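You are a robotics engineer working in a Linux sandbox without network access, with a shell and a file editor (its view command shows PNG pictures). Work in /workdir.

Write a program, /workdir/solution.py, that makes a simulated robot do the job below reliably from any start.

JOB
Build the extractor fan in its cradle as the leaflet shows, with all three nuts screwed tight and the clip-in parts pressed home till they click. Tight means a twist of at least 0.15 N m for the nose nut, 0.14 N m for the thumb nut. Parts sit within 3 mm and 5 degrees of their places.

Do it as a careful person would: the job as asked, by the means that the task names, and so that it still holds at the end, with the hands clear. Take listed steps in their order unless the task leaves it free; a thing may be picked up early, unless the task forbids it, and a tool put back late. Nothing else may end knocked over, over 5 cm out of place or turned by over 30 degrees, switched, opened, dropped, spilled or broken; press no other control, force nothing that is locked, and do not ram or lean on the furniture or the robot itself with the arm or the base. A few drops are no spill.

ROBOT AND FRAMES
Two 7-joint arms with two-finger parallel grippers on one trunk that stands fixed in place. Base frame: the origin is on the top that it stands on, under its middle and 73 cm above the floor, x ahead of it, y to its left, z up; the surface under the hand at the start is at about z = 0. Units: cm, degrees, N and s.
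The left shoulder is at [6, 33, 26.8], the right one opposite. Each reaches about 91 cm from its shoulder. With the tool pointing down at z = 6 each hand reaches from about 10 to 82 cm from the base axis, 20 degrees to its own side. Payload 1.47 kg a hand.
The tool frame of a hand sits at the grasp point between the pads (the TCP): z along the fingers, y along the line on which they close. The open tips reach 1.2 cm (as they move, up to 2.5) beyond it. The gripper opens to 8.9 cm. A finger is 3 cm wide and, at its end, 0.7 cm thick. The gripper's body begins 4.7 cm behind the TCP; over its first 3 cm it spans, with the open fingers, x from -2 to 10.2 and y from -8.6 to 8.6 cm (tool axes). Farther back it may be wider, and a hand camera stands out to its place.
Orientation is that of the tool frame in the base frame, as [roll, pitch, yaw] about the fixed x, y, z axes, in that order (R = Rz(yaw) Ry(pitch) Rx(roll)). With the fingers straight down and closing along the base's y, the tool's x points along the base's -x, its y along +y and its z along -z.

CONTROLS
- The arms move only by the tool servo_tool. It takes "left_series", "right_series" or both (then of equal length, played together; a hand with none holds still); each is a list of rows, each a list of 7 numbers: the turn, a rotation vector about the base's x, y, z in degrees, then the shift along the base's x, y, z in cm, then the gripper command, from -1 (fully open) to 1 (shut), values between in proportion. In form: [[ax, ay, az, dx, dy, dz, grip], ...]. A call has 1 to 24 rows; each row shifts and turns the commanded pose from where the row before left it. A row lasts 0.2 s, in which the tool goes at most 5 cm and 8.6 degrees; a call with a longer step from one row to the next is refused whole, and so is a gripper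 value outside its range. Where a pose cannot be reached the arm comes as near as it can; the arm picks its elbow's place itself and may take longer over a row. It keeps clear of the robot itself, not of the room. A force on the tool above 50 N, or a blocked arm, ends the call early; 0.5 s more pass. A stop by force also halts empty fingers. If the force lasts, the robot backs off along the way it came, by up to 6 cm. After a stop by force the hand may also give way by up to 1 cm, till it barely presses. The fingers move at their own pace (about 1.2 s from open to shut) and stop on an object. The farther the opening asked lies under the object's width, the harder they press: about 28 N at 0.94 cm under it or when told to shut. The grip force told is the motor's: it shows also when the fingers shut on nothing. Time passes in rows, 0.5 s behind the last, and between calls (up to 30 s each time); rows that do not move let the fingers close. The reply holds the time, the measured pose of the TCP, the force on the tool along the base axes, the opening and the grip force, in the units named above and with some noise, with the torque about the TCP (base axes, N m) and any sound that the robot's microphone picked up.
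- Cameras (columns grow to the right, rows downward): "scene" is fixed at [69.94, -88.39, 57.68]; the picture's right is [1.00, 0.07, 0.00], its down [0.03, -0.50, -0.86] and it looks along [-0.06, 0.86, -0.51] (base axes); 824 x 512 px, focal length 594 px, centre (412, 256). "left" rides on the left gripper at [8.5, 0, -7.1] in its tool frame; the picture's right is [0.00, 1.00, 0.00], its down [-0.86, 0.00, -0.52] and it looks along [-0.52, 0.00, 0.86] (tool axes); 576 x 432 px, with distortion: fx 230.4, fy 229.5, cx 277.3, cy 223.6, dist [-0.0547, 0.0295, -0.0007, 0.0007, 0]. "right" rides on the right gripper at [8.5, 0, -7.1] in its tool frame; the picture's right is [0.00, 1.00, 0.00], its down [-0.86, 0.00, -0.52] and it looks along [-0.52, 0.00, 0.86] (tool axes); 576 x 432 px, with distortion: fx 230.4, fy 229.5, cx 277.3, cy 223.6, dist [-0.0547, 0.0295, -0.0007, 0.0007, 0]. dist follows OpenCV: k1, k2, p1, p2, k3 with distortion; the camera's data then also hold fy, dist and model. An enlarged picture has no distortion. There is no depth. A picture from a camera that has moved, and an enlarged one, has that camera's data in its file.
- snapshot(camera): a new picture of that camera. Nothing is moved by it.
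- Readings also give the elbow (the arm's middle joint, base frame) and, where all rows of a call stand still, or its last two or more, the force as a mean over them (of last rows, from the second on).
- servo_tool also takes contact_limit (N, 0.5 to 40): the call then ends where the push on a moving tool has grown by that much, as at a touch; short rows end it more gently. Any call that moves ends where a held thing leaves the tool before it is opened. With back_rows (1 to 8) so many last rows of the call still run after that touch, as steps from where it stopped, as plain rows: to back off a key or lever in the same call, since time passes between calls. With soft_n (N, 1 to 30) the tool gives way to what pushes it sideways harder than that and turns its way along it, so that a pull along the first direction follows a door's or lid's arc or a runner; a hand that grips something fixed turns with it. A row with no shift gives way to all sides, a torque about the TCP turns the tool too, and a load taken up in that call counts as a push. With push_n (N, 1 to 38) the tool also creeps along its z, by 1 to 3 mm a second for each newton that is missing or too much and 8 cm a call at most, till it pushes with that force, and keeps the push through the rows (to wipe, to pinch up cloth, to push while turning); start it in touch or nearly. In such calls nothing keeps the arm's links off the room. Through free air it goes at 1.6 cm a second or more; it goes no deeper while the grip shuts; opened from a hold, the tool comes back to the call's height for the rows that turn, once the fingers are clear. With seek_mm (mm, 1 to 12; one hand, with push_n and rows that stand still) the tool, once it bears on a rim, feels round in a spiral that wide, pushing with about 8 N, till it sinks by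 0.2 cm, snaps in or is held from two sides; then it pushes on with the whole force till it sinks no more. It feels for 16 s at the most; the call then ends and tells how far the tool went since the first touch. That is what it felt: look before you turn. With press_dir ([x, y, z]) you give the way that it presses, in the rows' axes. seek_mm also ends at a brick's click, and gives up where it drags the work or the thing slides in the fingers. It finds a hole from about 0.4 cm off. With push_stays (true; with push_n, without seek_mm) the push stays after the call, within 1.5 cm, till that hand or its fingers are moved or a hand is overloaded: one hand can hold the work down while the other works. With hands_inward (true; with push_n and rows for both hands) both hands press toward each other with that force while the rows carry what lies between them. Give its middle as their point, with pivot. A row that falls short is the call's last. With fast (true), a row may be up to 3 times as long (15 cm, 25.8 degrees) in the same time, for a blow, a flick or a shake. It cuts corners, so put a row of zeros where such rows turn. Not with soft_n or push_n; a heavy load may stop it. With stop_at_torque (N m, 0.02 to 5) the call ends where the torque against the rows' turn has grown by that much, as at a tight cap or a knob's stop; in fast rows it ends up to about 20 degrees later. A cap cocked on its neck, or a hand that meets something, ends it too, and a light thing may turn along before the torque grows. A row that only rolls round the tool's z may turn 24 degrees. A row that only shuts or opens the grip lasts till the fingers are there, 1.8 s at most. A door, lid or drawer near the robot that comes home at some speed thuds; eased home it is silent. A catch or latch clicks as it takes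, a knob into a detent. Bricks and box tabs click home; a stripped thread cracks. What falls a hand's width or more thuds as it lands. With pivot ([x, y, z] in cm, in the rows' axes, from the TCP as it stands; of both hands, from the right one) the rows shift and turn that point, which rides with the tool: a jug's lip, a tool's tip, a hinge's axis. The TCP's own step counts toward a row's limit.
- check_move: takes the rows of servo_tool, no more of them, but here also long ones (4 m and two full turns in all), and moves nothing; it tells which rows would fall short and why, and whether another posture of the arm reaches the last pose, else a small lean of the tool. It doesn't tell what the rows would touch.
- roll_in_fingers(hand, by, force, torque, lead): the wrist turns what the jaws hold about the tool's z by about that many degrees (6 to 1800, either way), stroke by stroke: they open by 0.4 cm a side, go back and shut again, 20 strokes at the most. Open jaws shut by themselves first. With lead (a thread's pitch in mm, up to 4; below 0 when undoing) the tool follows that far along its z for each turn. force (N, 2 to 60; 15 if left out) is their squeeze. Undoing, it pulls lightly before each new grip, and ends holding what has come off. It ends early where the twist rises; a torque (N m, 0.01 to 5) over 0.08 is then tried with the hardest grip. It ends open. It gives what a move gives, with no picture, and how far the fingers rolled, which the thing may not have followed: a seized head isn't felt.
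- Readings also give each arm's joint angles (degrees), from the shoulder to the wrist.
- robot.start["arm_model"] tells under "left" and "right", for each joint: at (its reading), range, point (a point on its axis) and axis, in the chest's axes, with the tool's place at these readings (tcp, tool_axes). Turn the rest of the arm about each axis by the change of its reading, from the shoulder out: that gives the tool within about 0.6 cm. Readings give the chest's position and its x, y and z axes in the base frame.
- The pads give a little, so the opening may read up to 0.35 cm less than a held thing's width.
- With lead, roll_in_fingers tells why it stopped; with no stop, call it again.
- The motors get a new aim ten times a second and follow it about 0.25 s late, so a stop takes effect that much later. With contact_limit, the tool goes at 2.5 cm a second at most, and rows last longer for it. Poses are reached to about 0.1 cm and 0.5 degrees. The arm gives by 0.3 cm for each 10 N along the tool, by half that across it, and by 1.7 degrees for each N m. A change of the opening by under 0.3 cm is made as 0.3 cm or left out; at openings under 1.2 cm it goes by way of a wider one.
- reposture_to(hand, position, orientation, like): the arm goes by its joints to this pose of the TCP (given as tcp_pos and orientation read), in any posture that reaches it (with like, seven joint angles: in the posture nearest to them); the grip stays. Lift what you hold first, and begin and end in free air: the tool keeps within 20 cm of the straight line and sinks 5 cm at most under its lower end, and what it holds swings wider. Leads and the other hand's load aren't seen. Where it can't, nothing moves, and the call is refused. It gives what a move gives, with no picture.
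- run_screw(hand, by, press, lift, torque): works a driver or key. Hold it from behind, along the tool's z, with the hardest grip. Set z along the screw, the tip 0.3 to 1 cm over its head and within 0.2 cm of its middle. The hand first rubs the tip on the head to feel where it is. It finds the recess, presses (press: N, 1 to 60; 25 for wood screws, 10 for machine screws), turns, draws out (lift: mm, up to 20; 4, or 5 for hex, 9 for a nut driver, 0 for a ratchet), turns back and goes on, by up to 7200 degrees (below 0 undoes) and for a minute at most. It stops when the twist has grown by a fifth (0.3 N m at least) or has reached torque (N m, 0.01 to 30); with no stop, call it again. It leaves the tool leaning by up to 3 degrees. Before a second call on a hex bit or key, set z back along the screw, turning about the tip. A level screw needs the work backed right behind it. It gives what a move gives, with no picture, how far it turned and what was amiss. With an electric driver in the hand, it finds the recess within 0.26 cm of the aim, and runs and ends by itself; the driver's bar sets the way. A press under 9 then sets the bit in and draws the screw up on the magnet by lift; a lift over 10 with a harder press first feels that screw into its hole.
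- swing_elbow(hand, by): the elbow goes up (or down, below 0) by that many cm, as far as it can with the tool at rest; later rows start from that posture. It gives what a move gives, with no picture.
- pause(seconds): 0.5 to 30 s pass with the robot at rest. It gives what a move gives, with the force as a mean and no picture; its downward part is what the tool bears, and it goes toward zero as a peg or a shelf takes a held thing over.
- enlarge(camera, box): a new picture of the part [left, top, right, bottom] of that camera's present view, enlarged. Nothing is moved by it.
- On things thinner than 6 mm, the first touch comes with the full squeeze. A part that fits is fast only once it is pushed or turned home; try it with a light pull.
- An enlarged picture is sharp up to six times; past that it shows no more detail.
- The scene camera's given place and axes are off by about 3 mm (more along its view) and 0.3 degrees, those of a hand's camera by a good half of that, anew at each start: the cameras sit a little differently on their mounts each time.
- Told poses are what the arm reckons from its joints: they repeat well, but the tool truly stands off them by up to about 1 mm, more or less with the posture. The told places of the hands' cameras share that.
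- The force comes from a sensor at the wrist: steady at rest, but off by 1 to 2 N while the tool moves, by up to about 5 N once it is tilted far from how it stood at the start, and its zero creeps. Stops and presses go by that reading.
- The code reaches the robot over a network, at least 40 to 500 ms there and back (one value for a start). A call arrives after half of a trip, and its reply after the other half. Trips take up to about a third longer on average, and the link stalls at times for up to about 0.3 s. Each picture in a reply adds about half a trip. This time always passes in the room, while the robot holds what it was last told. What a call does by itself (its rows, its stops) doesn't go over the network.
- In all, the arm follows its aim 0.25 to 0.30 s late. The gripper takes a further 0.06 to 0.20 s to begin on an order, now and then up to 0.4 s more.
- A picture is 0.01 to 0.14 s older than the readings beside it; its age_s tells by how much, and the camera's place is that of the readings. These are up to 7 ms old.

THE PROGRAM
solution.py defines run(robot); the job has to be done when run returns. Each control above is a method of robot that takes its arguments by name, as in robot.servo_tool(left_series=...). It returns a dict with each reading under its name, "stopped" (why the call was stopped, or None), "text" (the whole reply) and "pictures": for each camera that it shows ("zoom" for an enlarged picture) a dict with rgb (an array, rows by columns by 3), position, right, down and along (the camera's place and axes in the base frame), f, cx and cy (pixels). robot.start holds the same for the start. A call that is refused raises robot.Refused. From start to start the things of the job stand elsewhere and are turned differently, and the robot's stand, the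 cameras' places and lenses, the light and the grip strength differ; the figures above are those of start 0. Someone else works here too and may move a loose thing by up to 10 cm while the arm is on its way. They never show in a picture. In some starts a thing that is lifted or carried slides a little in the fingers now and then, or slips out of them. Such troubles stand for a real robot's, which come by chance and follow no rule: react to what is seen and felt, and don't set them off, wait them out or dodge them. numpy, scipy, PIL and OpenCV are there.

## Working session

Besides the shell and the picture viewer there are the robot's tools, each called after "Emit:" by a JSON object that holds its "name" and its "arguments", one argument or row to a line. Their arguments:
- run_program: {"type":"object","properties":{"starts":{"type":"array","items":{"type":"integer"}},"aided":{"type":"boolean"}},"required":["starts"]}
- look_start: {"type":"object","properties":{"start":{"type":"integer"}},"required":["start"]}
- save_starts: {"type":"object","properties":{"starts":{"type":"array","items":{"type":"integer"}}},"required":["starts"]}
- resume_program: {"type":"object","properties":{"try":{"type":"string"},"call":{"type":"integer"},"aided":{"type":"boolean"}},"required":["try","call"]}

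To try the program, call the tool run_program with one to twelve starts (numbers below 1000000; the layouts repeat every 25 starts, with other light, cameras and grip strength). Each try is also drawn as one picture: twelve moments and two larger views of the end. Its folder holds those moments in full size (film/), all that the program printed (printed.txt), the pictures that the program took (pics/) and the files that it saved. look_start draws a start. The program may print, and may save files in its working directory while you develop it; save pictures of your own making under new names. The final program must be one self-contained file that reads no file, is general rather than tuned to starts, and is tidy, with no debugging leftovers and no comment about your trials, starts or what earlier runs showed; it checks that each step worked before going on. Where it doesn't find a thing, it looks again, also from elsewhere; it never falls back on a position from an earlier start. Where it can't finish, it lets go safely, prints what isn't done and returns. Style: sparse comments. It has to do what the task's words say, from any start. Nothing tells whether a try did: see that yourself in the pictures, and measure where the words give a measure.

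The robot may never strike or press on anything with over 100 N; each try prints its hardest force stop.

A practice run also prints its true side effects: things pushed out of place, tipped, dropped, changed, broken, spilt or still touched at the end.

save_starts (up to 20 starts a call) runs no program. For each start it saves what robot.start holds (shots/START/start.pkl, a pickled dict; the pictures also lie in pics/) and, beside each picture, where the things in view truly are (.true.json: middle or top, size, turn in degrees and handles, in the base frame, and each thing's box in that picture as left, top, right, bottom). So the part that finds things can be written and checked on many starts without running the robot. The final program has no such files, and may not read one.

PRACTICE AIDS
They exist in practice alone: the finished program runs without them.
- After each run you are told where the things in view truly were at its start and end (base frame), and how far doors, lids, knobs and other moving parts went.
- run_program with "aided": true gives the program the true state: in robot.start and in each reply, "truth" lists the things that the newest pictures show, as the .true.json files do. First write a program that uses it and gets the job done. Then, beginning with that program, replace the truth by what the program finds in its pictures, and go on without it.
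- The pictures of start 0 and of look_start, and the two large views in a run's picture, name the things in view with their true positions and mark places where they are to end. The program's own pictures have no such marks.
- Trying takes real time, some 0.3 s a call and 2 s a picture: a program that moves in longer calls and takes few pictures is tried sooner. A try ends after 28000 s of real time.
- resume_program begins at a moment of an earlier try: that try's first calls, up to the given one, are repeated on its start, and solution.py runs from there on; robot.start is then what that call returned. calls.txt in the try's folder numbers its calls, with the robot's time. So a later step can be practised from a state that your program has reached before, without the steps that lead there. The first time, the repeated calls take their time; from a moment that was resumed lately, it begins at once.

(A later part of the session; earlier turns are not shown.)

```bash
cd /workdir && ls && ls src dev runs && cat build.sh && wc -l src/*
```

```text
__pycache__
build.sh
dev
pics
runs
shots
show_truth.py
solution.py
src
start0
dev:
arm.py
base0.py
cal.pkl
dims1.pkl
dims1.py
dims2.py
dims3.py
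dims4.py
e1.py
e10.py
e11.py
e2.py
e3.py
e4.py
e5.py
e6.py
e7.py
e8.py
e9.py
fitdim.py
geo.py
kin.py
ld.py
mont.py
ph.py
t1.py
t2.py
t3.py
t4.py
tools.py
v0.py
v1.py
v2.py
v3.py

runs:
002_start0
003_start0
004_start0
005_start0
006_start0
007_start0
008_start0
009_start0
010_start0
011_start0
012_start0
013_start0
014_start1
014_start10
015_start0
015_start1
015_start10
015_start11
015_start2
015_start3
015_start4
015_start5
015_start6
015_start7
015_start8
015_start9
016_start10
017_start0

src:
a_geo.py
b_parts.py
c_vision.py
d_bench.py
e_arm.py
f_job.py
z_dev.txt
#!/bin/bash
# build.sh [extra dev files]: dev build; build.sh final: clean build
cd /workdir
if [ "$1" = final ]; then cat src/[a-y]_*.py | grep -v '  # dev$' > solution.py; else cat src/[a-y]_*.py src/z_dev.txt "$@" > solution.py; fi
python3 -m py_compile solution.py && wc -l solution.py
  217 src/a_geo.py
   99 src/b_parts.py
  178 src/c_vision.py
  166 src/d_bench.py
  163 src/e_arm.py
  109 src/f_job.py
   13 src/z_dev.txt
  945 total
```

```bash
cd /workdir && cat src/a_geo.py src/b_parts.py
```

```text
"""Builds the extractor fan with two arms, from pictures of the hand cameras and by touch. Units: cm, degrees, N."""
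from itertools import product

import cv2
import numpy as np
from scipy.linalg import block_diag
from scipy.spatial.transform import Rotation

X, Y, Z = EYE = np.eye(3)
DOWN = np.diag([-1.0, 1.0, -1.0])
CORNERS = np.array(list(product((-1, 1), repeat=3)), float)


# ---------------------------------------------------------------- geometry

def turn(axis, degrees):
    return Rotation.from_rotvec(np.radians(degrees) * np.asarray(axis, float)).as_matrix()


def turn_between(a, b):
    """Rotation vector, in radians, that takes orientation a to b."""
    return Rotation.from_matrix(b @ a.T).as_rotvec()


def length(v):
    return np.linalg.norm(v, axis=-1)


def unit(v):
    return v / np.maximum(length(v), 1e-9)[..., None]


def angle(a, b):
    return float(np.degrees(np.arccos(np.clip(unit(a) @ unit(b), -1, 1))))


def wrap(a, period=360.0):
    return (a + period / 2) % period - period / 2


class Pose:
    def __init__(self, p=(0, 0, 0), R=EYE):
        self.p, self.R = np.array(p, float), np.array(R, float)

    def __call__(self, points):
        return np.asarray(points, float) @ self.R.T + self.p

    def __mul__(self, other):
        return Pose(self(other.p), self.R @ other.R)

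    def local(self, points):
        return (np.asarray(points, float) - self.p) @ self.R

    def inv(self):
        return Pose(-self.p @ self.R, self.R.T)

    def shifted(self, by):
        return Pose(self.p + by, self.R)

    def nudged(self, step):
        return Pose(self.p + step[:3], Rotation.from_rotvec(step[3:]).as_matrix() @ self.R)

    def step_to(self, other):
        return np.r_[other.p - self.p, turn_between(self.R, other.R)]

    @property
    def yaw(self):
        return float(np.degrees(np.arctan2(self.R[1, 0] - self.R[0, 1], self.R[0, 0] + self.R[1, 1])))

    @property
    def tilt(self):
        return angle(self.R[:, 2], Z)


class Blocks:
    """Oriented boxes that stand in for a body when clearance or line of sight is checked."""

    def __init__(self, mid=(), half=(), axes=None):
        self.mid, self.half = np.reshape(mid, (-1, 3)), np.reshape(half, (-1, 3))
        self.axes = np.tile(EYE, (len(self.mid), 1, 1)) if axes is None else np.reshape(axes, (-1, 3, 3))

    @staticmethod
    def spanning(*spans):
        """Each span is (x0, x1, y0, y1, z0, z1)."""
        ends = np.reshape(spans, (-1, 3, 2)).astype(float)
        return Blocks(ends.mean(2), np.ptp(ends, axis=2) / 2)

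    @staticmethod
    def disc(r, z0, z1):
        return Blocks.spanning((-r, r, -0.41 * r, 0.41 * r, z0, z1)).around(0, 45, 90, 135)

    def around(self, *yaws):
        return sum((self.at(Pose(R=turn(Z, yaw))) for yaw in yaws), Blocks())

    def __add__(self, other):
        return Blocks(np.r_[self.mid, other.mid], np.r_[self.half, other.half], np.r_[self.axes, other.axes])

    def __getitem__(self, index):
        return Blocks(self.mid[index], self.half[index], self.axes[index])

    def at(self, pose):
        return Blocks(pose(self.mid), self.half, self.axes @ pose.R.T)

    def grown(self, by):
        return Blocks(self.mid, self.half + by, self.axes)

    @property
    def corners(self):
        return (self.mid[:, None] + (CORNERS * self.half[:, None]) @ self.axes).reshape(-1, 3)

    def distance(self, points):
        """From each point to each box."""
        local = np.einsum('bij,...bj->...bi', self.axes, points[..., None, :] - self.mid)
        return length(np.maximum(np.abs(local) - self.half, 0))

    def clearance(self, other, most=2.0):
        """The least gap between the two sets, by separating axes."""
        i, j = np.nonzero(other.distance(self.mid) - length(self.half)[:, None] < most)
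        if not len(i):
            return most
        a, b = self[i], other[j]
        crossed = np.cross(a.axes[:, :, None], b.axes[:, None]).reshape(-1, 9, 3) + 1e-7
        ways = unit(np.concatenate([a.axes, b.axes, crossed], 1))
        spread = sum(np.abs(ways @ s.axes.transpose(0, 2, 1)) @ s.half[..., None] for s in (a, b))
        return min(most, (np.abs(ways @ (a.mid - b.mid)[..., None]) - spread).max(1).min())

    def hide(self, eye, points):
        hidden = np.zeros(points.shape[:-1], bool)
        for mid, half, axes in zip(self.mid, self.half, self.axes):
            start, way = axes @ (eye - mid), (points - eye) @ axes.T + 1e-9
            a, b = (-half - start) / way, (half - start) / way
            hidden |= np.maximum(np.minimum(a, b).max(-1), 0) < np.minimum(np.maximum(a, b).min(-1), 1)
        return hidden


def box(hx, hy, z0, z1, x=0.0, y=0.0, cut=False, bevel=0.0, corner=0.0, edges=True):
    return dict(round=False, half=np.array([hx, hy, (z1 - z0) / 2]), mid=np.array([x, y, (z0 + z1) / 2]),
                cut=cut, bevel=bevel, corner=max(corner, bevel), edges=edges)


def rod(r, z0, z1, x=0.0, y=0.0, **more):
    return dict(box(r, r, z0, z1, x, y, **more), round=True)


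class Shape:
    """Boxes and upright cylinders, added or cut in turn, with sample points along the resulting edges."""
    RAY = 0.06 * np.arange(1, 19) ** 1.7

    def __init__(self, *solids, wires=(), step=0.15):
        self.solids = solids
        edges = [self._edges(s, step) for s in solids if s['edges']]
        edges += [((w[1:] + w[:-1]) / 2, unit(w[1:] - w[:-1]), 0 * w[1:], 0 * w[1:, 0], np.zeros(len(w) - 1, bool))
                  for w in wires]
        self.point, self.along, self.out, self.radius, self.smooth = (np.concatenate(a) for a in zip(*edges))

    def inside(self, points):
        result = np.zeros(points.shape[:-1], bool)
        for s in self.solids:
            d = np.abs(points - s['mid'])
            hit = d[..., 2] < s['half'][2]
            if s['round']:
                hit &= d[..., 0] ** 2 + d[..., 1] ** 2 < s['half'][0] ** 2
            else:
                hit &= (d[..., 0] < s['half'][0]) & (d[..., 1] < s['half'][1])
            result = result & ~hit if s['cut'] else result | hit
        return result

    def _edges(self, s, step):
        half, rows, sides = s['half'], [], []

        def spread(h, spare):
            h = max(h - spare, 0.01)
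            n = max(2, int(round(2 * h / step)))
            return (np.arange(n) + 0.5) * 2 * h / n - h
        if s['round']:
            n = max(12, int(2 * np.pi * half[0] / step))
            for a in np.arange(n) * 2 * np.pi / n:
                e = np.array([np.cos(a), np.sin(a), 0])
                rows += [(e * half[0] + k * half[2] * Z, np.cross(Z, e), e, Z) for k in (-1, 1)]
            if not s['cut'] and half[2] > step:
                sides = [z for z in spread(half[2], s['bevel']) if not self.inside(s['mid'] + [half[0] + 0.03, 0, z])]
        else:
            for i, j, k in product(range(3), (-1, 1), (-1, 1)):
                t, a, b = np.roll(EYE, -i, 0)
                rows += [(t * u + (a * j + b * k) * half, t, a, b)
                         for u in spread(half[i], s['corner' if i < 2 else 'bevel'])]
        p, t, a, b = (np.array(v) for v in zip(*rows))
        p = p + s['mid']
        quads = np.stack([a + b, a - b, b - a, -a - b], 1)
        filled = self.inside(p[:, None] + 0.02 * quads)
        keep = filled.sum(1) == 1
        out, t = -unit((quads * filled[..., None]).sum(1))[keep], t[keep]
        r = np.where(t[:, 2] > 0.5, s['corner'], s['bevel'])
        p = p[keep] - out * r[:, None] * 2 ** 0.5
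        if sides:
            c = np.repeat(s['mid'] + np.outer(sides, Z), 2, 0)
            p, t, r = np.r_[p, c], np.r_[t, np.tile(Z, (len(c), 1))], np.r_[r, np.full(len(c), half[0])]
            out = np.r_[out, np.tile([X, -X], (len(sides), 1))]
        return p, t, out, r, np.arange(len(p)) >= keep.sum()

    def underside(self, pose):
        """The lowest point across each edge."""
        return pose(self.point) - np.outer(self.radius * length(self.along @ pose.R[:2].T), Z)

    def seen_from(self, eye):
        """The edge points in view, their normals across the line of sight, and the edges' directions."""
        normal = unit(np.cross(self.along, self.point - eye))
        lean = (normal * self.out).sum(1)
        normal *= np.where(lean < 0, -1, 1)[:, None]
        outline = self.smooth | (np.abs(lean) > 0.707)
        point = self.point + self.radius[:, None] * np.where(outline[:, None], normal, self.out)
        lift = np.where(self.smooth[:, None], normal, self.out) * (0.02 + 0.42 * self.radius * ~self.smooth)[:, None]
        sight = unit(eye - point)
        hidden = self.inside((point + lift)[:, None] + sight[:, None] * self.RAY[:, None]).any(1)
        vague = (np.abs((sight * self.along).sum(1)) > 0.95) | (~outline & (self.radius > 0.16))
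        shown = ~hidden & ~vague
        return point[shown], normal[shown], self.along[shown]


# ---------------------------------------------------------------- the kit, as the leaflet shows it

UPRIGHT, ON_SIDE, ON_END, UPTURNED = EYE, turn(X, 90), turn(Y, 90), turn(X, 180)


class Kind:
    """A part's model. Its origin is the middle of its underside.

    spin: the turn about z that leaves it alike (0: round). handles: (span, axes that the jaws may close along).
    tips: how high over its underside the fingertips are when it is fitted. rests: how it may lie, likeliest first.
    """

    def __init__(self, name, tone, shape, body, spin, tips=0.0, handles=None, rests=(UPRIGHT, ON_SIDE, UPTURNED)):
        self.name, self.tone, self.shape, self.body = name, tone, shape, body
        self.spin, self.tips, self.rests = spin, tips, rests
        self.handles = [(Blocks.spanning(s), axes) for s, axes in handles] if handles else [(body[:1], (0, 1, 2))]
        self.middle = (body.corners.min(0) + body.corners.max(0)) / 2
        self.radius = length(body.corners - self.middle).max()


def span(hx, hy, z0, z1, x=0.0, y=0.0):
    return x - hx, x + hx, y - hy, y + hy, z0, z1


def blade(k):
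    u, r = np.linspace(-1, 1, 8), np.linspace(1.9, 4.6, 8)
    for u, r in ((u, 4.6 + 0 * u), (0 * r - 1, r), (0 * r + 1, r)):
        a = np.radians(k * 360 / 7 + 17.5 * u - 1.75 * (4.6 - r))
        yield np.c_[r * np.cos(a), r * np.sin(a), 0.85 + 0.63 * u]


def nut(name, tone, r, top):
    shape = Shape(rod(r, 0, 1.55, bevel=0.12), rod(0.6 * r, 1.55, top, edges=False), rod(0.3, 0, 1, cut=True))
    return Kind(name, tone, shape, Blocks.disc(r, 0, top), 0, 0.3, [(span(r, r, 0, 1.55), (0, 1))])


def module(name, tone, hx, hy, top):
    return Kind(name, tone, Shape(box(hx, hy, 0, top, bevel=0.08)), Blocks.spanning(span(hx, hy, 0, top)), 180, 1.05,
                rests=(ON_SIDE, UPRIGHT, ON_END))


STUDS = [(-6.95, 6.95), (6.95, -6.95)]
NOTCHES = [-5.0, -2.5, 0.0, 2.5, 5.0]
BOARD = -10.59
PLATE_HEIGHT, MAT_HEIGHT = 7.1, 1.2

HOUSING = Kind('housing', 'white', Shape(
    box(10.5, 8, -0.3, 0, x=-2.5, edges=False), rod(5.3, -5.8, 0, edges=False), rod(5, -5.8, 0, cut=True),
    box(1.95, 7.6, 0, 1, x=BOARD, bevel=0.03), box(0.86, 1.56, 0.2, 1, BOARD, -4.6, cut=True),
    box(0.66, 1.86, 0.2, 1, BOARD, 4.4, cut=True), rod(0.95, 0.2, 1, BOARD, cut=True),
    box(2.21, 2.21, -5.5, -3.8, bevel=0.03), box(1.85, 1.85, -5.2, -3.8, cut=True),
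    *[rod(0.21, 0, 5.43, x, y, bevel=0.05) for x, y in STUDS], step=0.3,
    wires=[np.linspace([x, -7.4, 0], [x, 7.4, 0], 30) for x in (-13, 8)]
    + [np.linspace([-12.4, y, 0], [7.4, y, 0], 40) for y in (-7.97, 7.97)]),
    Blocks.spanning((5, 8, -8, 8, -0.3, 0), (-13, -8, -8, 8, -0.3, 0), span(1.95, 7.6, 0, 1, BOARD),
                    *[span(0.21, 0.21, 0, 5.43, x, y) for x, y in STUDS])
    + Blocks.spanning((5, 8, -8, 8, -0.3, 0)).around(90, 180, 270)
    + Blocks.spanning((5, 5.9, -2.4, 2.4, -5.8, 0)).around(*range(0, 360, 45)), 360, rests=(UPRIGHT,))
CRADLE = Blocks.spanning((-13.9, 9, 6.5, 9.1, -5.9, -0.3), (-13.9, 9, 8.1, 9.1, -5.9, 0.05),
                         (-13.9, 9, -9.1, -6.5, -5.9, -0.3), (-13.9, 9, -9.1, -8.1, -5.9, 0.05))
MAT = Kind('mat', 'mat', Shape(box(15.8, 42.5, -1.2, 0), step=0.8), Blocks.spanning(span(15.8, 42.5, -1.2, 0)), 180)
MAT_UNDER_HOUSING = Pose([-2, 0, MAT_HEIGHT - PLATE_HEIGHT])

MOTOR = Kind('motor', 'dark', Shape(
    box(1.78, 1.78, 0, 2.8, bevel=0.05), rod(1.55, 2.8, 2.87, bevel=0.03), rod(0.62, 2.87, 3.7, bevel=0.05),
    rod(0.29, 3.7, 7.4, bevel=0.05)),
    Blocks.spanning(span(1.8, 1.8, 0, 2.8), span(0.6, 0.6, 2.8, 3.7), span(0.3, 0.3, 3.7, 7.4)), 90, 1.7,
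    [(span(1.8, 1.8, 0, 2.8), (0, 1))], rests=(UPRIGHT, ON_SIDE))
HOOD = Kind('hood', 'dark', Shape(
    box(2.19, 2.19, 0, 2, bevel=0.05), box(1.85, 1.85, 0, 1.6, cut=True), rod(0.8, 1.6, 2, cut=True)),
    Blocks.spanning(span(2.2, 2.2, 0, 2)), 90, 0.4)
IMPELLER = Kind('impeller', 'orange', Shape(
    rod(1.61, 0, 2.8, bevel=0.05), rod(0.33, 0, 2.8, cut=True), wires=[w for k in range(7) for w in blade(k)]),
    Blocks.disc(1.6, 0, 2.8) + Blocks.disc(4.6, 0.1, 1.55), 360 / 7, 1.8,
    [(span(1.65, 1.65, 1.55, 2.8), (0, 1))], rests=(UPRIGHT,))
NOSE_NUT = nut('nose nut', 'dark', 1.37, 1.9)
THUMB_NUT = nut('thumb nut', 'chrome', 1.02, 1.8)
TIMER = module('timer module', 'blue', 1.8, 0.6, 2.5)
TERMINAL = module('terminal block', 'green', 1.5, 0.8, 2.2)
CAPACITOR = Kind('capacitor', 'yellow', Shape(rod(0.905, 0.12, 2.4), rod(0.785, 0, 2.52)),
                 Blocks.disc(0.9, 0, 2.5), 0, 1.05, [(span(0.9, 0.9, 0, 2.5), (0, 1, 2))], rests=(ON_SIDE, UPRIGHT))
COVER = Kind('wiring cover', 'white', Shape(
    box(2.34, 8, 0, 3.6, bevel=0.03, corner=0.3), box(2, 7.65, 0, 3, cut=True), rod(0.52, 3, 3.6, cut=True), step=0.3),
    Blocks.spanning(span(2.35, 8, 0, 3.6)), 180, 1.2, [(span(2.35, 2, 0, 3.6), (0, 2))])
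FRAME = Kind('front frame', 'white', Shape(
    box(8.02, 8.02, 0, 4.4, bevel=0.03, corner=0.5), box(6.2, 5.8, 0, 4.4, cut=True),
    *[box(0.49, 6.55, 3.7, 4.4, x, cut=True) for x in NOTCHES], *[rod(0.29, 0, 4.4, x, y, cut=True) for x, y in STUDS],
    step=0.3),
    Blocks.spanning(span(0.9, 8, 0, 4.4, x=7.1), span(8, 1.1, 0, 4.4, y=6.9)).around(0, 180), 180, 1.6,
    [(span(0.9, 2, 0, 4.4, x=s * 7.1), (0,)) for s in (-1, 1)] + [(span(2, 1.1, 0, 4.4, y=s * 6.9), (1,)) for s in (-1, 1)],
    rests=(UPRIGHT,))
LENS = Kind('pilot lens', 'red', Shape(rod(0.8, 0.45, 1.36), rod(0.51, 1.36, 1.65), rod(0.47, 0, 0.45), step=0.12),
            Blocks.disc(0.8, 0.45, 1.65) + Blocks.spanning(span(0.45, 0.45, 0, 0.45)), 0, 0.6,
            [(span(0.8, 0.8, 0.45, 1.4), (0, 1))])
SLAT = Kind('slat', 'white', Shape(box(0.45, 6.49, 0, 1.59, bevel=0.05), step=0.3),
            Blocks.spanning(span(0.45, 6.5, 0, 1.6)), 180, 0.3, [(span(0.45, 2, 0, 1.6), (0, 2))], rests=(UPRIGHT, ON_END))
KIT = [FRAME, COVER, *[SLAT] * 5, IMPELLER, MOTOR, HOOD, NOSE_NUT, THUMB_NUT, THUMB_NUT, TERMINAL, CAPACITOR, TIMER, LENS]
```

```bash
cd /workdir && cat src/c_vision.py src/d_bench.py
```

```text
# ---------------------------------------------------------------- vision

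# Ranges of (blueness, greenness, brightness) against the mat's colour in the same picture.
TONES = {
    'white': ((-0.58, -0.22), (-0.1, 0.1), (0.35, 9)),
    'dark': ((-0.58, -0.2), (-0.1, 0.1), (-9, 0.35)),
    'chrome': ((-0.72, -0.2), (-0.1, 0.12), (-0.2, 9)),
    'orange': ((-9, -1.05), (-0.2, 0.27), (-0.6, 9)),
    'yellow': ((-9, -1.0), (0.27, 9), (-9, 9)),
    'red': ((-9, -0.6), (-9, -0.2), (-9, 9)),
    'green': ((-0.7, 9), (0.25, 9), (-9, 9)),
    'blue': ((0.17, 9), (-0.3, 0.08), (-9, 9)),
    'grey': ((-0.63, -0.25), (-0.1, 0.1), (-0.3, 9)),
}


def hues(rgb):
    r, g, b = np.moveaxis(np.log(rgb + 8), -1, 0)
    return np.stack([b - r, g - (r + b) / 2, (r + g + b) / 3], -1)


class View:
    """A picture, with the place of its camera and the blocks of the hand that stand in it."""

    def __init__(self, picture, hand=Blocks()):
        self.image = picture['rgb'].astype(np.float32)
        self.size = np.array(self.image.shape[1::-1])
        axes = np.array([picture[k] for k in ('right', 'down', 'along')], float).T
        self.cam = Pose(picture['position'], Rotation.from_matrix(axes).as_matrix())
        self.f = np.array([picture['f'], picture.get('fy') or picture['f']])
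        self.centre = np.array([picture['cx'], picture['cy']]) - 0.5
        self.dist = picture.get('dist')
        self.hand = hand
        self.mat = np.array([0.45, 0.0, 4.5])
        pixels = hues(self.image[::6, ::6]).reshape(-1, 3)
        for _ in range(3):
            alike = (np.abs(pixels - self.mat) < [0.17, 0.1, 1.0]).all(1)
            if alike.mean() > 0.03:
                self.mat = np.median(pixels[alike], 0)

    def project(self, points):
        q = self.cam.local(points)
        xy = q[..., :2] / np.maximum(q[..., 2:], 0.5)
        if self.dist is not None:
            k1, k2, p1, p2, _ = self.dist
            x, y = xy[..., 0], xy[..., 1]
            r2 = x * x + y * y
            g = 1 + k1 * r2 + k2 * r2 * r2
            xy = np.stack([x * g + 2 * p1 * x * y + p2 * (r2 + 2 * x * x),
                           y * g + 2 * p2 * x * y + p1 * (r2 + 2 * y * y)], -1)
        return xy * self.f + self.centre

    def pixel(self, point):
        return self.cam.local(point)[2] / self.f[0]

    def shows(self, points, others=Blocks()):
        uv = self.project(points)
        return ((uv > 4) & (uv < self.size - 5)).all(-1) & ~(self.hand + others).hide(self.cam.p, points)

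    def colours(self, points):
        uv = np.atleast_3d(self.project(points).astype(np.float32).T).T
        return cv2.remap(self.image, uv, None, cv2.INTER_LINEAR, borderMode=cv2.BORDER_REPLICATE).reshape(points.shape)

    def tone(self, name, points):
        """From 0 to 1: how well the picture's colour at these points fits the tone."""
        low, high = np.transpose(TONES[name])
        hue = hues(self.colours(points)) - self.mat
        return np.clip(np.minimum(hue - low, high - hue) / [0.12, 0.08, 0.2] + 0.5, 0, 1).min(-1)

    def unexplained(self, points, known):
        """Which points of a map fall on picture that neither the hand nor a known thing covers."""
        mask = np.ones(self.image.shape[:2], np.uint8)
        for corners in (self.hand + known).grown(0.1).corners.reshape(-1, 8, 3):
            if self.cam.local(corners)[:, 2].min() > 1:
                cv2.fillConvexPoly(mask, cv2.convexHull(np.round(self.project(corners)).astype(np.int32)), 0)
        return cv2.remap(mask, self.project(points).astype(np.float32), None, cv2.INTER_NEAREST) > 0

    def profiles(self, shape, pose, reach, others):
        """Edge points in view, their normals, and the picture's contrast at distances s along those."""
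        point, normal, along = shape.seen_from(pose.local(self.cam.p))
        shown = self.shows(pose(point), others)
        P, N, T = pose(point[shown]), normal[shown] @ pose.R.T, along[shown] @ pose.R.T
        if len(P) < 4:
            return P[:0], N[:0], np.arange(5.0), np.zeros((0, 5)), 1.0
        pixel = self.pixel(P.mean(0))
        ds = max(0.6 * pixel, reach / 10)
        n = max(4, int(np.ceil(reach / ds))) + 2
        line = P[:, None] + N[:, None] * (np.arange(-n, n + 1) * ds)[:, None]
        colour = sum(self.colours(line + T[:, None] * k * pixel) for k in (-1.5, 0, 1.5)) / 3
        slope = length(colour[:, 3:] + colour[:, 2:-1] - colour[:, 1:-2] - colour[:, :-3])
        return P, N, (np.arange(2 * n - 2) - n + 1.5) * ds, slope / (colour.mean((1, 2))[:, None] + 25), pixel

    def edges(self, shape, pose, reach, others):
        """Edge points in view, their normals, how far along those the picture shows the edge, weight and match."""
        P, N, s, slope, pixel = self.profiles(shape, pose, reach, others)
        inner = slope[:, 1:-1]
        peak = (inner >= slope[:, 2:]) & (inner > slope[:, :-2])
        k = (np.minimum(inner, 0.5 + 0.1 * inner) * np.exp(-(s[1:-1] / s[-1]) ** 2) * peak).argmax(1)
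        a, b, c = (slope[np.arange(len(P)), k + i] for i in range(3))
        offset = s[k + 1] + (s[1] - s[0]) * np.clip(0.5 * (a - c) / np.minimum(a - 2 * b + c, -1e-6), -0.5, 0.5)
        clear = np.clip((b - 0.04) / 0.15, 0, 1) * peak.any(1)
        weight = clear / (1 + (offset / (0.4 * reach + 0.5 * pixel)) ** 2) ** 2 / (0.04 + pixel) ** 2
        return P, N, offset, weight, clear * np.exp(-0.5 * (offset / (0.03 + 0.5 * pixel + 0.15 * reach)) ** 2)


def belief(shift, tilt, R=EYE):
    """Information matrix for a pose that is known to these spreads (cm, degrees) along the axes R."""
    axes = np.kron(np.eye(2), R)
    return axes @ np.diag(np.r_[np.ones(3) * shift, np.radians(np.ones(3) * tilt)] ** -2.0) @ axes.T


def slide(shape, pose, views, reach, others=Blocks(), plane=EYE[:2]):
    """Tries all shifts within reach in a plane and takes the one that puts the most contrast under the edges."""
    steps = np.array([(a, b) for a, b in product(range(-10, 11), repeat=2) if a * a + b * b <= 104])
    shifts, votes = steps @ plane * reach / 10, 0
    for view in views:
        _, N, s, slope, _ = view.profiles(shape, pose, reach, others)
        k = np.clip(np.round((N @ shifts.T - s[0]) / (s[1] - s[0])), 0, len(s) - 1).astype(int)
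        votes = votes + np.take_along_axis(np.tanh(slope / 0.4), k, 1).sum(0)
    return pose.shifted(shifts[np.argmax(votes * (1 - 0.005 * length(steps)))])


def fit(shape, pose, views, reaches, prior, others=Blocks(), anchor=None):
    """Draws a shape's edges onto the edges in the pictures. Gives the pose and the share of its edges that match."""
    anchor = anchor or pose
    for reach in reaches:
        H, g, match = prior.copy(), prior @ pose.step_to(anchor), []
        for view in views:
            P, N, offset, weight, matching = view.edges(shape, pose, reach, others)
            J = np.c_[N, np.cross(P - pose.p, N)]
            # Blur and glare make a thing look a little larger or smaller; that must not pass for distance.
            swell = weight @ J / (weight.sum() + (0.01 + 0.5 * view.pixel(pose.p)) ** -2)
            H, g, match = H + ((J - swell).T * weight) @ J, g + ((J - swell).T * weight) @ offset, match + list(matching)
        pose = pose.nudged(np.linalg.solve(H, g))
    return pose, sum(match) / (len(match) + 5)


def fit_camera(pose, views, others):
    """From views of the housing with the hand turned different ways: its pose, and how the camera sits askew."""
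    told, skew = [view.cam for view in views], np.zeros(6)
    level = Pose([*pose.p[:2], PLATE_HEIGHT], turn(Z, pose.yaw))
    prior = block_diag(belief([1, 1, 0.01], [0.3, 0.3, 5]), belief(0.2, 0.2))
    pose = slide(HOUSING.shape, level, views, 1.2, others)
    for reach in (0.6, 0.6, 0.5, 0.4, 0.3, 0.3, 0.2, 0.12, 0.08, 0.08):
        H, g = prior.copy(), prior @ np.r_[pose.step_to(level), -skew]
        for view in views:
            P, N, offset, weight, _ = view.edges(HOUSING.shape, pose, reach, others)
            J = np.c_[N, np.cross(P - pose.p, N), -N @ view.cam.R, -np.cross(P - view.cam.p, N) @ view.cam.R]
            H, g = H + (J.T * weight) @ J, g + (J.T * weight) @ offset
        step = np.linalg.solve(H, g)
        pose, skew = pose.nudged(step[:6]), skew + step[6:]
        for view, cam in zip(views, told):
            view.cam = cam * Pose().nudged(skew)
    return pose, Pose().nudged(skew)


def marked_end(kind, pose, view, others):
    """1 where the screws, or the capacitor's print, show the pose's z to be the top, -1 the other way, 0 unseen."""
    hx, hy, hz = kind.handles[0][0].half[0]
    if kind is CAPACITOR:
        a, z = np.meshgrid(np.radians(np.arange(0, 360, 3)), np.arange(-0.6, 0.61, 0.03))
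        out = np.stack([np.cos(a), np.sin(a), 0 * a], -1)
        points = pose(hx * out + (hz + z)[..., None] * Z)
        seen = view.shows(points, others) & (((out @ pose.R.T) * unit(view.cam.p - points)).sum(-1) > 0.35)
        red = view.colours(points)[..., 0]
        ink = seen.all(0) & (red < 0.75 * np.percentile(red, 75, axis=0))
        offset = z[ink].mean() if ink.sum() > 15 else 0
        return int(np.sign(offset)) if abs(offset) > 0.1 else 0
    for end in (1, -1):
        face = pose(np.stack(np.broadcast_arrays(np.linspace(-0.85, 0.85, 41)[:, None] * hx,
                                                 np.linspace(-0.5, 0.5, 9) * hy, hz + end * hz), -1))
        if angle(view.cam.p - face[20, 4], end * pose.R[:, 2]) < 68 and view.shows(face, others).mean() > 0.8:
            blueness = hues(view.colours(face))[..., 0]
            screws = (blueness < np.percentile(blueness, 70) - 0.35).mean()
            return end if screws > 0.1 else -end if screws < 0.03 else 0
    return 0


# ---------------------------------------------------------------- what lies where

class Thing:
    def __init__(self, kind, pose=None):
        self.kind, self.pose = kind, pose
        self.loose, self.top_known = True, False

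    @property
    def body(self):
        return self.kind.body.at(self.pose)

    @property
    def middle(self):
        return self.pose(self.kind.middle)


def centred(kind, middle, R):
    return Pose(middle - R @ kind.middle, R)


class Bench:
    CELL = 0.25
    MAP = np.stack(np.meshgrid(np.arange(22, 80, CELL), np.arange(-64, 50, CELL), 0.0, indexing='ij'), -1)[:, :, 0]

    def __init__(self):
        self.housing, self.mat = Thing(HOUSING), Thing(MAT)
        self.things = [Thing(kind) for kind in KIT]
        self.clutter = Blocks()

    def bodies(self, *without):
        known = [t.body for t in [self.housing] + self.things if t.pose and t not in without]
        return sum(known, CRADLE.at(self.housing.pose) if self.housing.pose else Blocks())

    def obstacles(self, *without):
        table = Blocks.spanning((-50, 150, -150, 150, -50, self.mat.pose.p[2] - MAT_HEIGHT))
        return self.bodies(*without) + self.clutter + self.mat.body + table

    def off_mat(self, points):
        """How far points lie beyond the mat's edges, along its x and y; below 0 within."""
        return np.abs(self.mat.pose.local(points))[..., :2] - MAT.body.half[0, :2]

    def ground(self, points, margin=0.0):
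        return self.mat.pose.p[2] - MAT_HEIGHT * (self.off_mat(points).max(-1) > margin)

    def lowered(self, kind, pose):
        points = kind.shape.underside(pose)
        return pose.shifted((self.ground(points) - points[:, 2]).max() * Z)

    def levelled(self, kind, pose):
        """The nearest pose that lies flat on the mat or the table, if this one nearly does."""
        up, middle = pose.R[2], pose(kind.middle)
        face = np.round(up / np.abs(up).max() * 0.51) if kind.spin or abs(up[2]) > 0.7 else unit(up * [1, 1, 0])
        flat = centred(kind, middle, turn(unit(np.cross(pose.R @ face, Z)), angle(up, face)) @ pose.R)
        drop = self.ground(middle, 0.3) - kind.shape.underside(flat)[:, 2].min()
        return flat.shifted(drop * Z) if abs(drop) < 0.6 and angle(up, face) < 20 else None

    def refit(self, thing, pose, views, reaches=(0.5, 0.3, 0.2, 0.12, 0.08)):
        """Fits a loose thing, as lying flat where the pictures allow that."""
        kind, others = thing.kind, self.bodies(thing)
        others = others[others.distance(pose(kind.middle)) < kind.radius + 12]
        free, match = fit(kind.shape, pose, views, reaches, belief([1, 1, 0.3], [10, 10, 20]), others)
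        flat = self.levelled(kind, free)
        if flat:
            flat, flat_match = fit(kind.shape, flat, views, reaches[-3:], belief([1, 1, 0.03], [0.1, 0.1, 20]), others)
            propped = (np.abs(self.off_mat(flat(kind.middle)).max()) < kind.radius
                       or kind.body.at(flat).clearance(others) < 0.1)
            if flat_match > (0.92 if propped else 0.75) * match:
                return flat, flat_match
        return free, match

    def tone_map(self, tone, views, height, known):
        points = self.MAP + np.asarray(height)[..., None] * Z
        total, count = np.zeros((2,) + points.shape[:2], np.float32)
        for view in views:
            seen = view.unexplained(points, known)
            if seen.any():
                part = np.ix_(seen.any(1), seen.any(0))
                total[part] += view.tone(tone, points[part]) * seen[part]
                count += seen
        return (total + 0.003) / (count + 0.01)

    def candidates(self, kind, rest, views, known, floor, most):
        """Places and turns at which the kind's outline from above fits a patch of its tone."""
        body = kind.body.at(centred(kind, 0 * Z, rest))
        rise = body.corners[:, 2].max()
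        top = body.corners[:, 2].max() if kind is not HOUSING else -kind.middle[2]
        level = rise + (top if kind.radius > 6 else 0.3 * min(top, 1.5) - 2 * (kind is MOTOR and rest is UPRIGHT))
        tones = self.tone_map(kind.tone, views, floor + level, known)
        if kind is MOTOR:
            tones = np.maximum(tones, self.tone_map('orange', views, floor + level, known))
        n = int(kind.radius / self.CELL) + 5
        grid = np.stack(np.meshgrid(*[np.arange(-n, n + 1) * self.CELL] * 2, -20.0, indexing='ij'), -1)[:, :, 0]
        period = (kind.spin or 1) if rest is UPRIGHT or rest is UPTURNED else 180
        yaws = np.arange(0, period, np.clip(40 / kind.radius, 5, 22.5))
        scores = []
        for yaw in yaws:
            inside = body.around(yaw).hide(1e5 * Z, grid).astype(np.float32)
            ring = cv2.dilate(inside, np.ones((7, 7))) - inside
            scores.append(cv2.filter2D(tones, -1, inside / inside.sum() - ring / ring.sum()))
        best, which = np.max(scores, 0), np.argmax(scores, 0)
        for _ in range(most):
            i = np.unravel_index(best.argmax(), best.shape)
            if best[i] < 0.15:
                return
            yield best[i], self.MAP[i] + (floor + rise + 0 * best)[i] * Z, yaws[which[i]], yaws
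            best[length(self.MAP - self.MAP[i]) < min(kind.radius, 2.5)] = 0

    def find_clutter(self, views):
        """The leaflet, as a slope that rises toward the robot, and the cloth beside it."""
        self.clutter, known = Blocks(), self.bodies()
        table = self.mat.pose.p[2] - MAT_HEIGHT
        near = self.mat.pose.local(self.MAP)[..., 0] < -MAT.body.half[0, 0] - 0.5
        for tone in ('grey', 'yellow'):
            patch = cv2.morphologyEx(((self.tone_map(tone, views, table, known) > 0.45) & near).astype(np.uint8),
                                     cv2.MORPH_CLOSE, np.ones((3, 3)))
            _, labels, stats, _ = cv2.connectedComponentsWithStats(cv2.morphologyEx(patch, cv2.MORPH_OPEN, np.ones((5, 5))))
            large = 1 + np.flatnonzero(stats[1:, cv2.CC_STAT_AREA] * self.CELL ** 2 > 18)
            x, y, _ = self.MAP[np.isin(labels, large)].T
            if len(x) and tone == 'grey':
                foot = y[x > x.max() - 6]
                slope = Blocks.spanning((-2, 0, foot.min() - 1, foot.max() + 1, 0, 38))
                self.clutter += slope.at(Pose([x.max() + 0.5, 0, table], turn(Y, -36)))
            elif len(x):
                for row in np.unique(x // 2):
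                    band = y[x // 2 == row]
                    self.clutter += Blocks.spanning((2 * row, 2 * row + 2, band.min(), band.max(), table, table + 3.5))

    def find_housing(self, views):
        results = []
        for _, middle, yaw, _ in self.candidates(HOUSING, UPRIGHT, views, Blocks(), PLATE_HEIGHT - 5.8, 4):
            for back in (0, 180):
                pose = slide(HOUSING.shape, centred(HOUSING, middle, turn(Z, yaw + back)), views, 2.5)
                results.append(fit(HOUSING.shape, pose, views, (0.8, 0.6, 0.4, 0.3), belief([2, 2, 0.05], [0.3, 0.3, 5])))
        return max(results, key=lambda r: r[1], default=(None, 0))

    def guesses(self, kind, rest, middle, yaw, yaws):
        if kind.radius > 8 or kind is SLAT:
            yaws = [yaw, yaw + 90][:1 + (kind is FRAME)]
        poses = [centred(kind, middle, turn(Z, a) @ rest) for a in yaws]
        beyond = self.off_mat(middle)
        if -1 < beyond.max() < kind.radius:
            side = beyond.argmax()
            hinge = np.cross(Z, self.mat.pose.R[:, side]) * np.sign(self.mat.pose.local(middle)[side])
            poses += [self.lowered(kind, centred(kind, middle, turn(hinge, lean) @ pose.R))
                      for pose in poses for lean in ((12,) if kind.radius > 5 else (15, 30, 45))]
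        return poses

    def search(self, thing, views, rests):
        """The pose in which the pictures show this thing best, with a score from 0 to 1."""
        kind, known, results = thing.kind, self.bodies(thing), []
        for rest in rests:
            for tone, middle, yaw, yaws in self.candidates(kind, rest, views, known, self.ground(self.MAP), 3):
                near = sorted((v for v in views if v.shows(middle)), key=lambda v: length(v.cam.p - middle))[:3]
                others = known[known.distance(middle) < kind.radius + 12]
                poses = [slide(kind.shape, p, near, 2 if kind is MOTOR else 1, others)
                         for p in self.guesses(kind, rest, middle, yaw, yaws)]
                for reaches, keep in (((0.4, 0.3), 5), ((0.3, 0.2), 2)):
                    fits = [fit(kind.shape, p, near, reaches, belief([1, 1, 0.2], [5, 5, 15]), others) for p in poses]
                    poses = [p for p, _ in sorted(fits, key=lambda f: -f[1])[:keep]]
                for pose in poses:
                    pose, match = self.refit(thing, pose, near, (0.3, 0.2, 0.15, 0.1))
                    results.append((match * min(1, 0.4 + tone), pose))
                    note('   ', kind.name, round(float(tone), 2), round(match, 2), show(pose), level=2)  # dev
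        return max(results, key=lambda r: r[0], default=(0, None))
```

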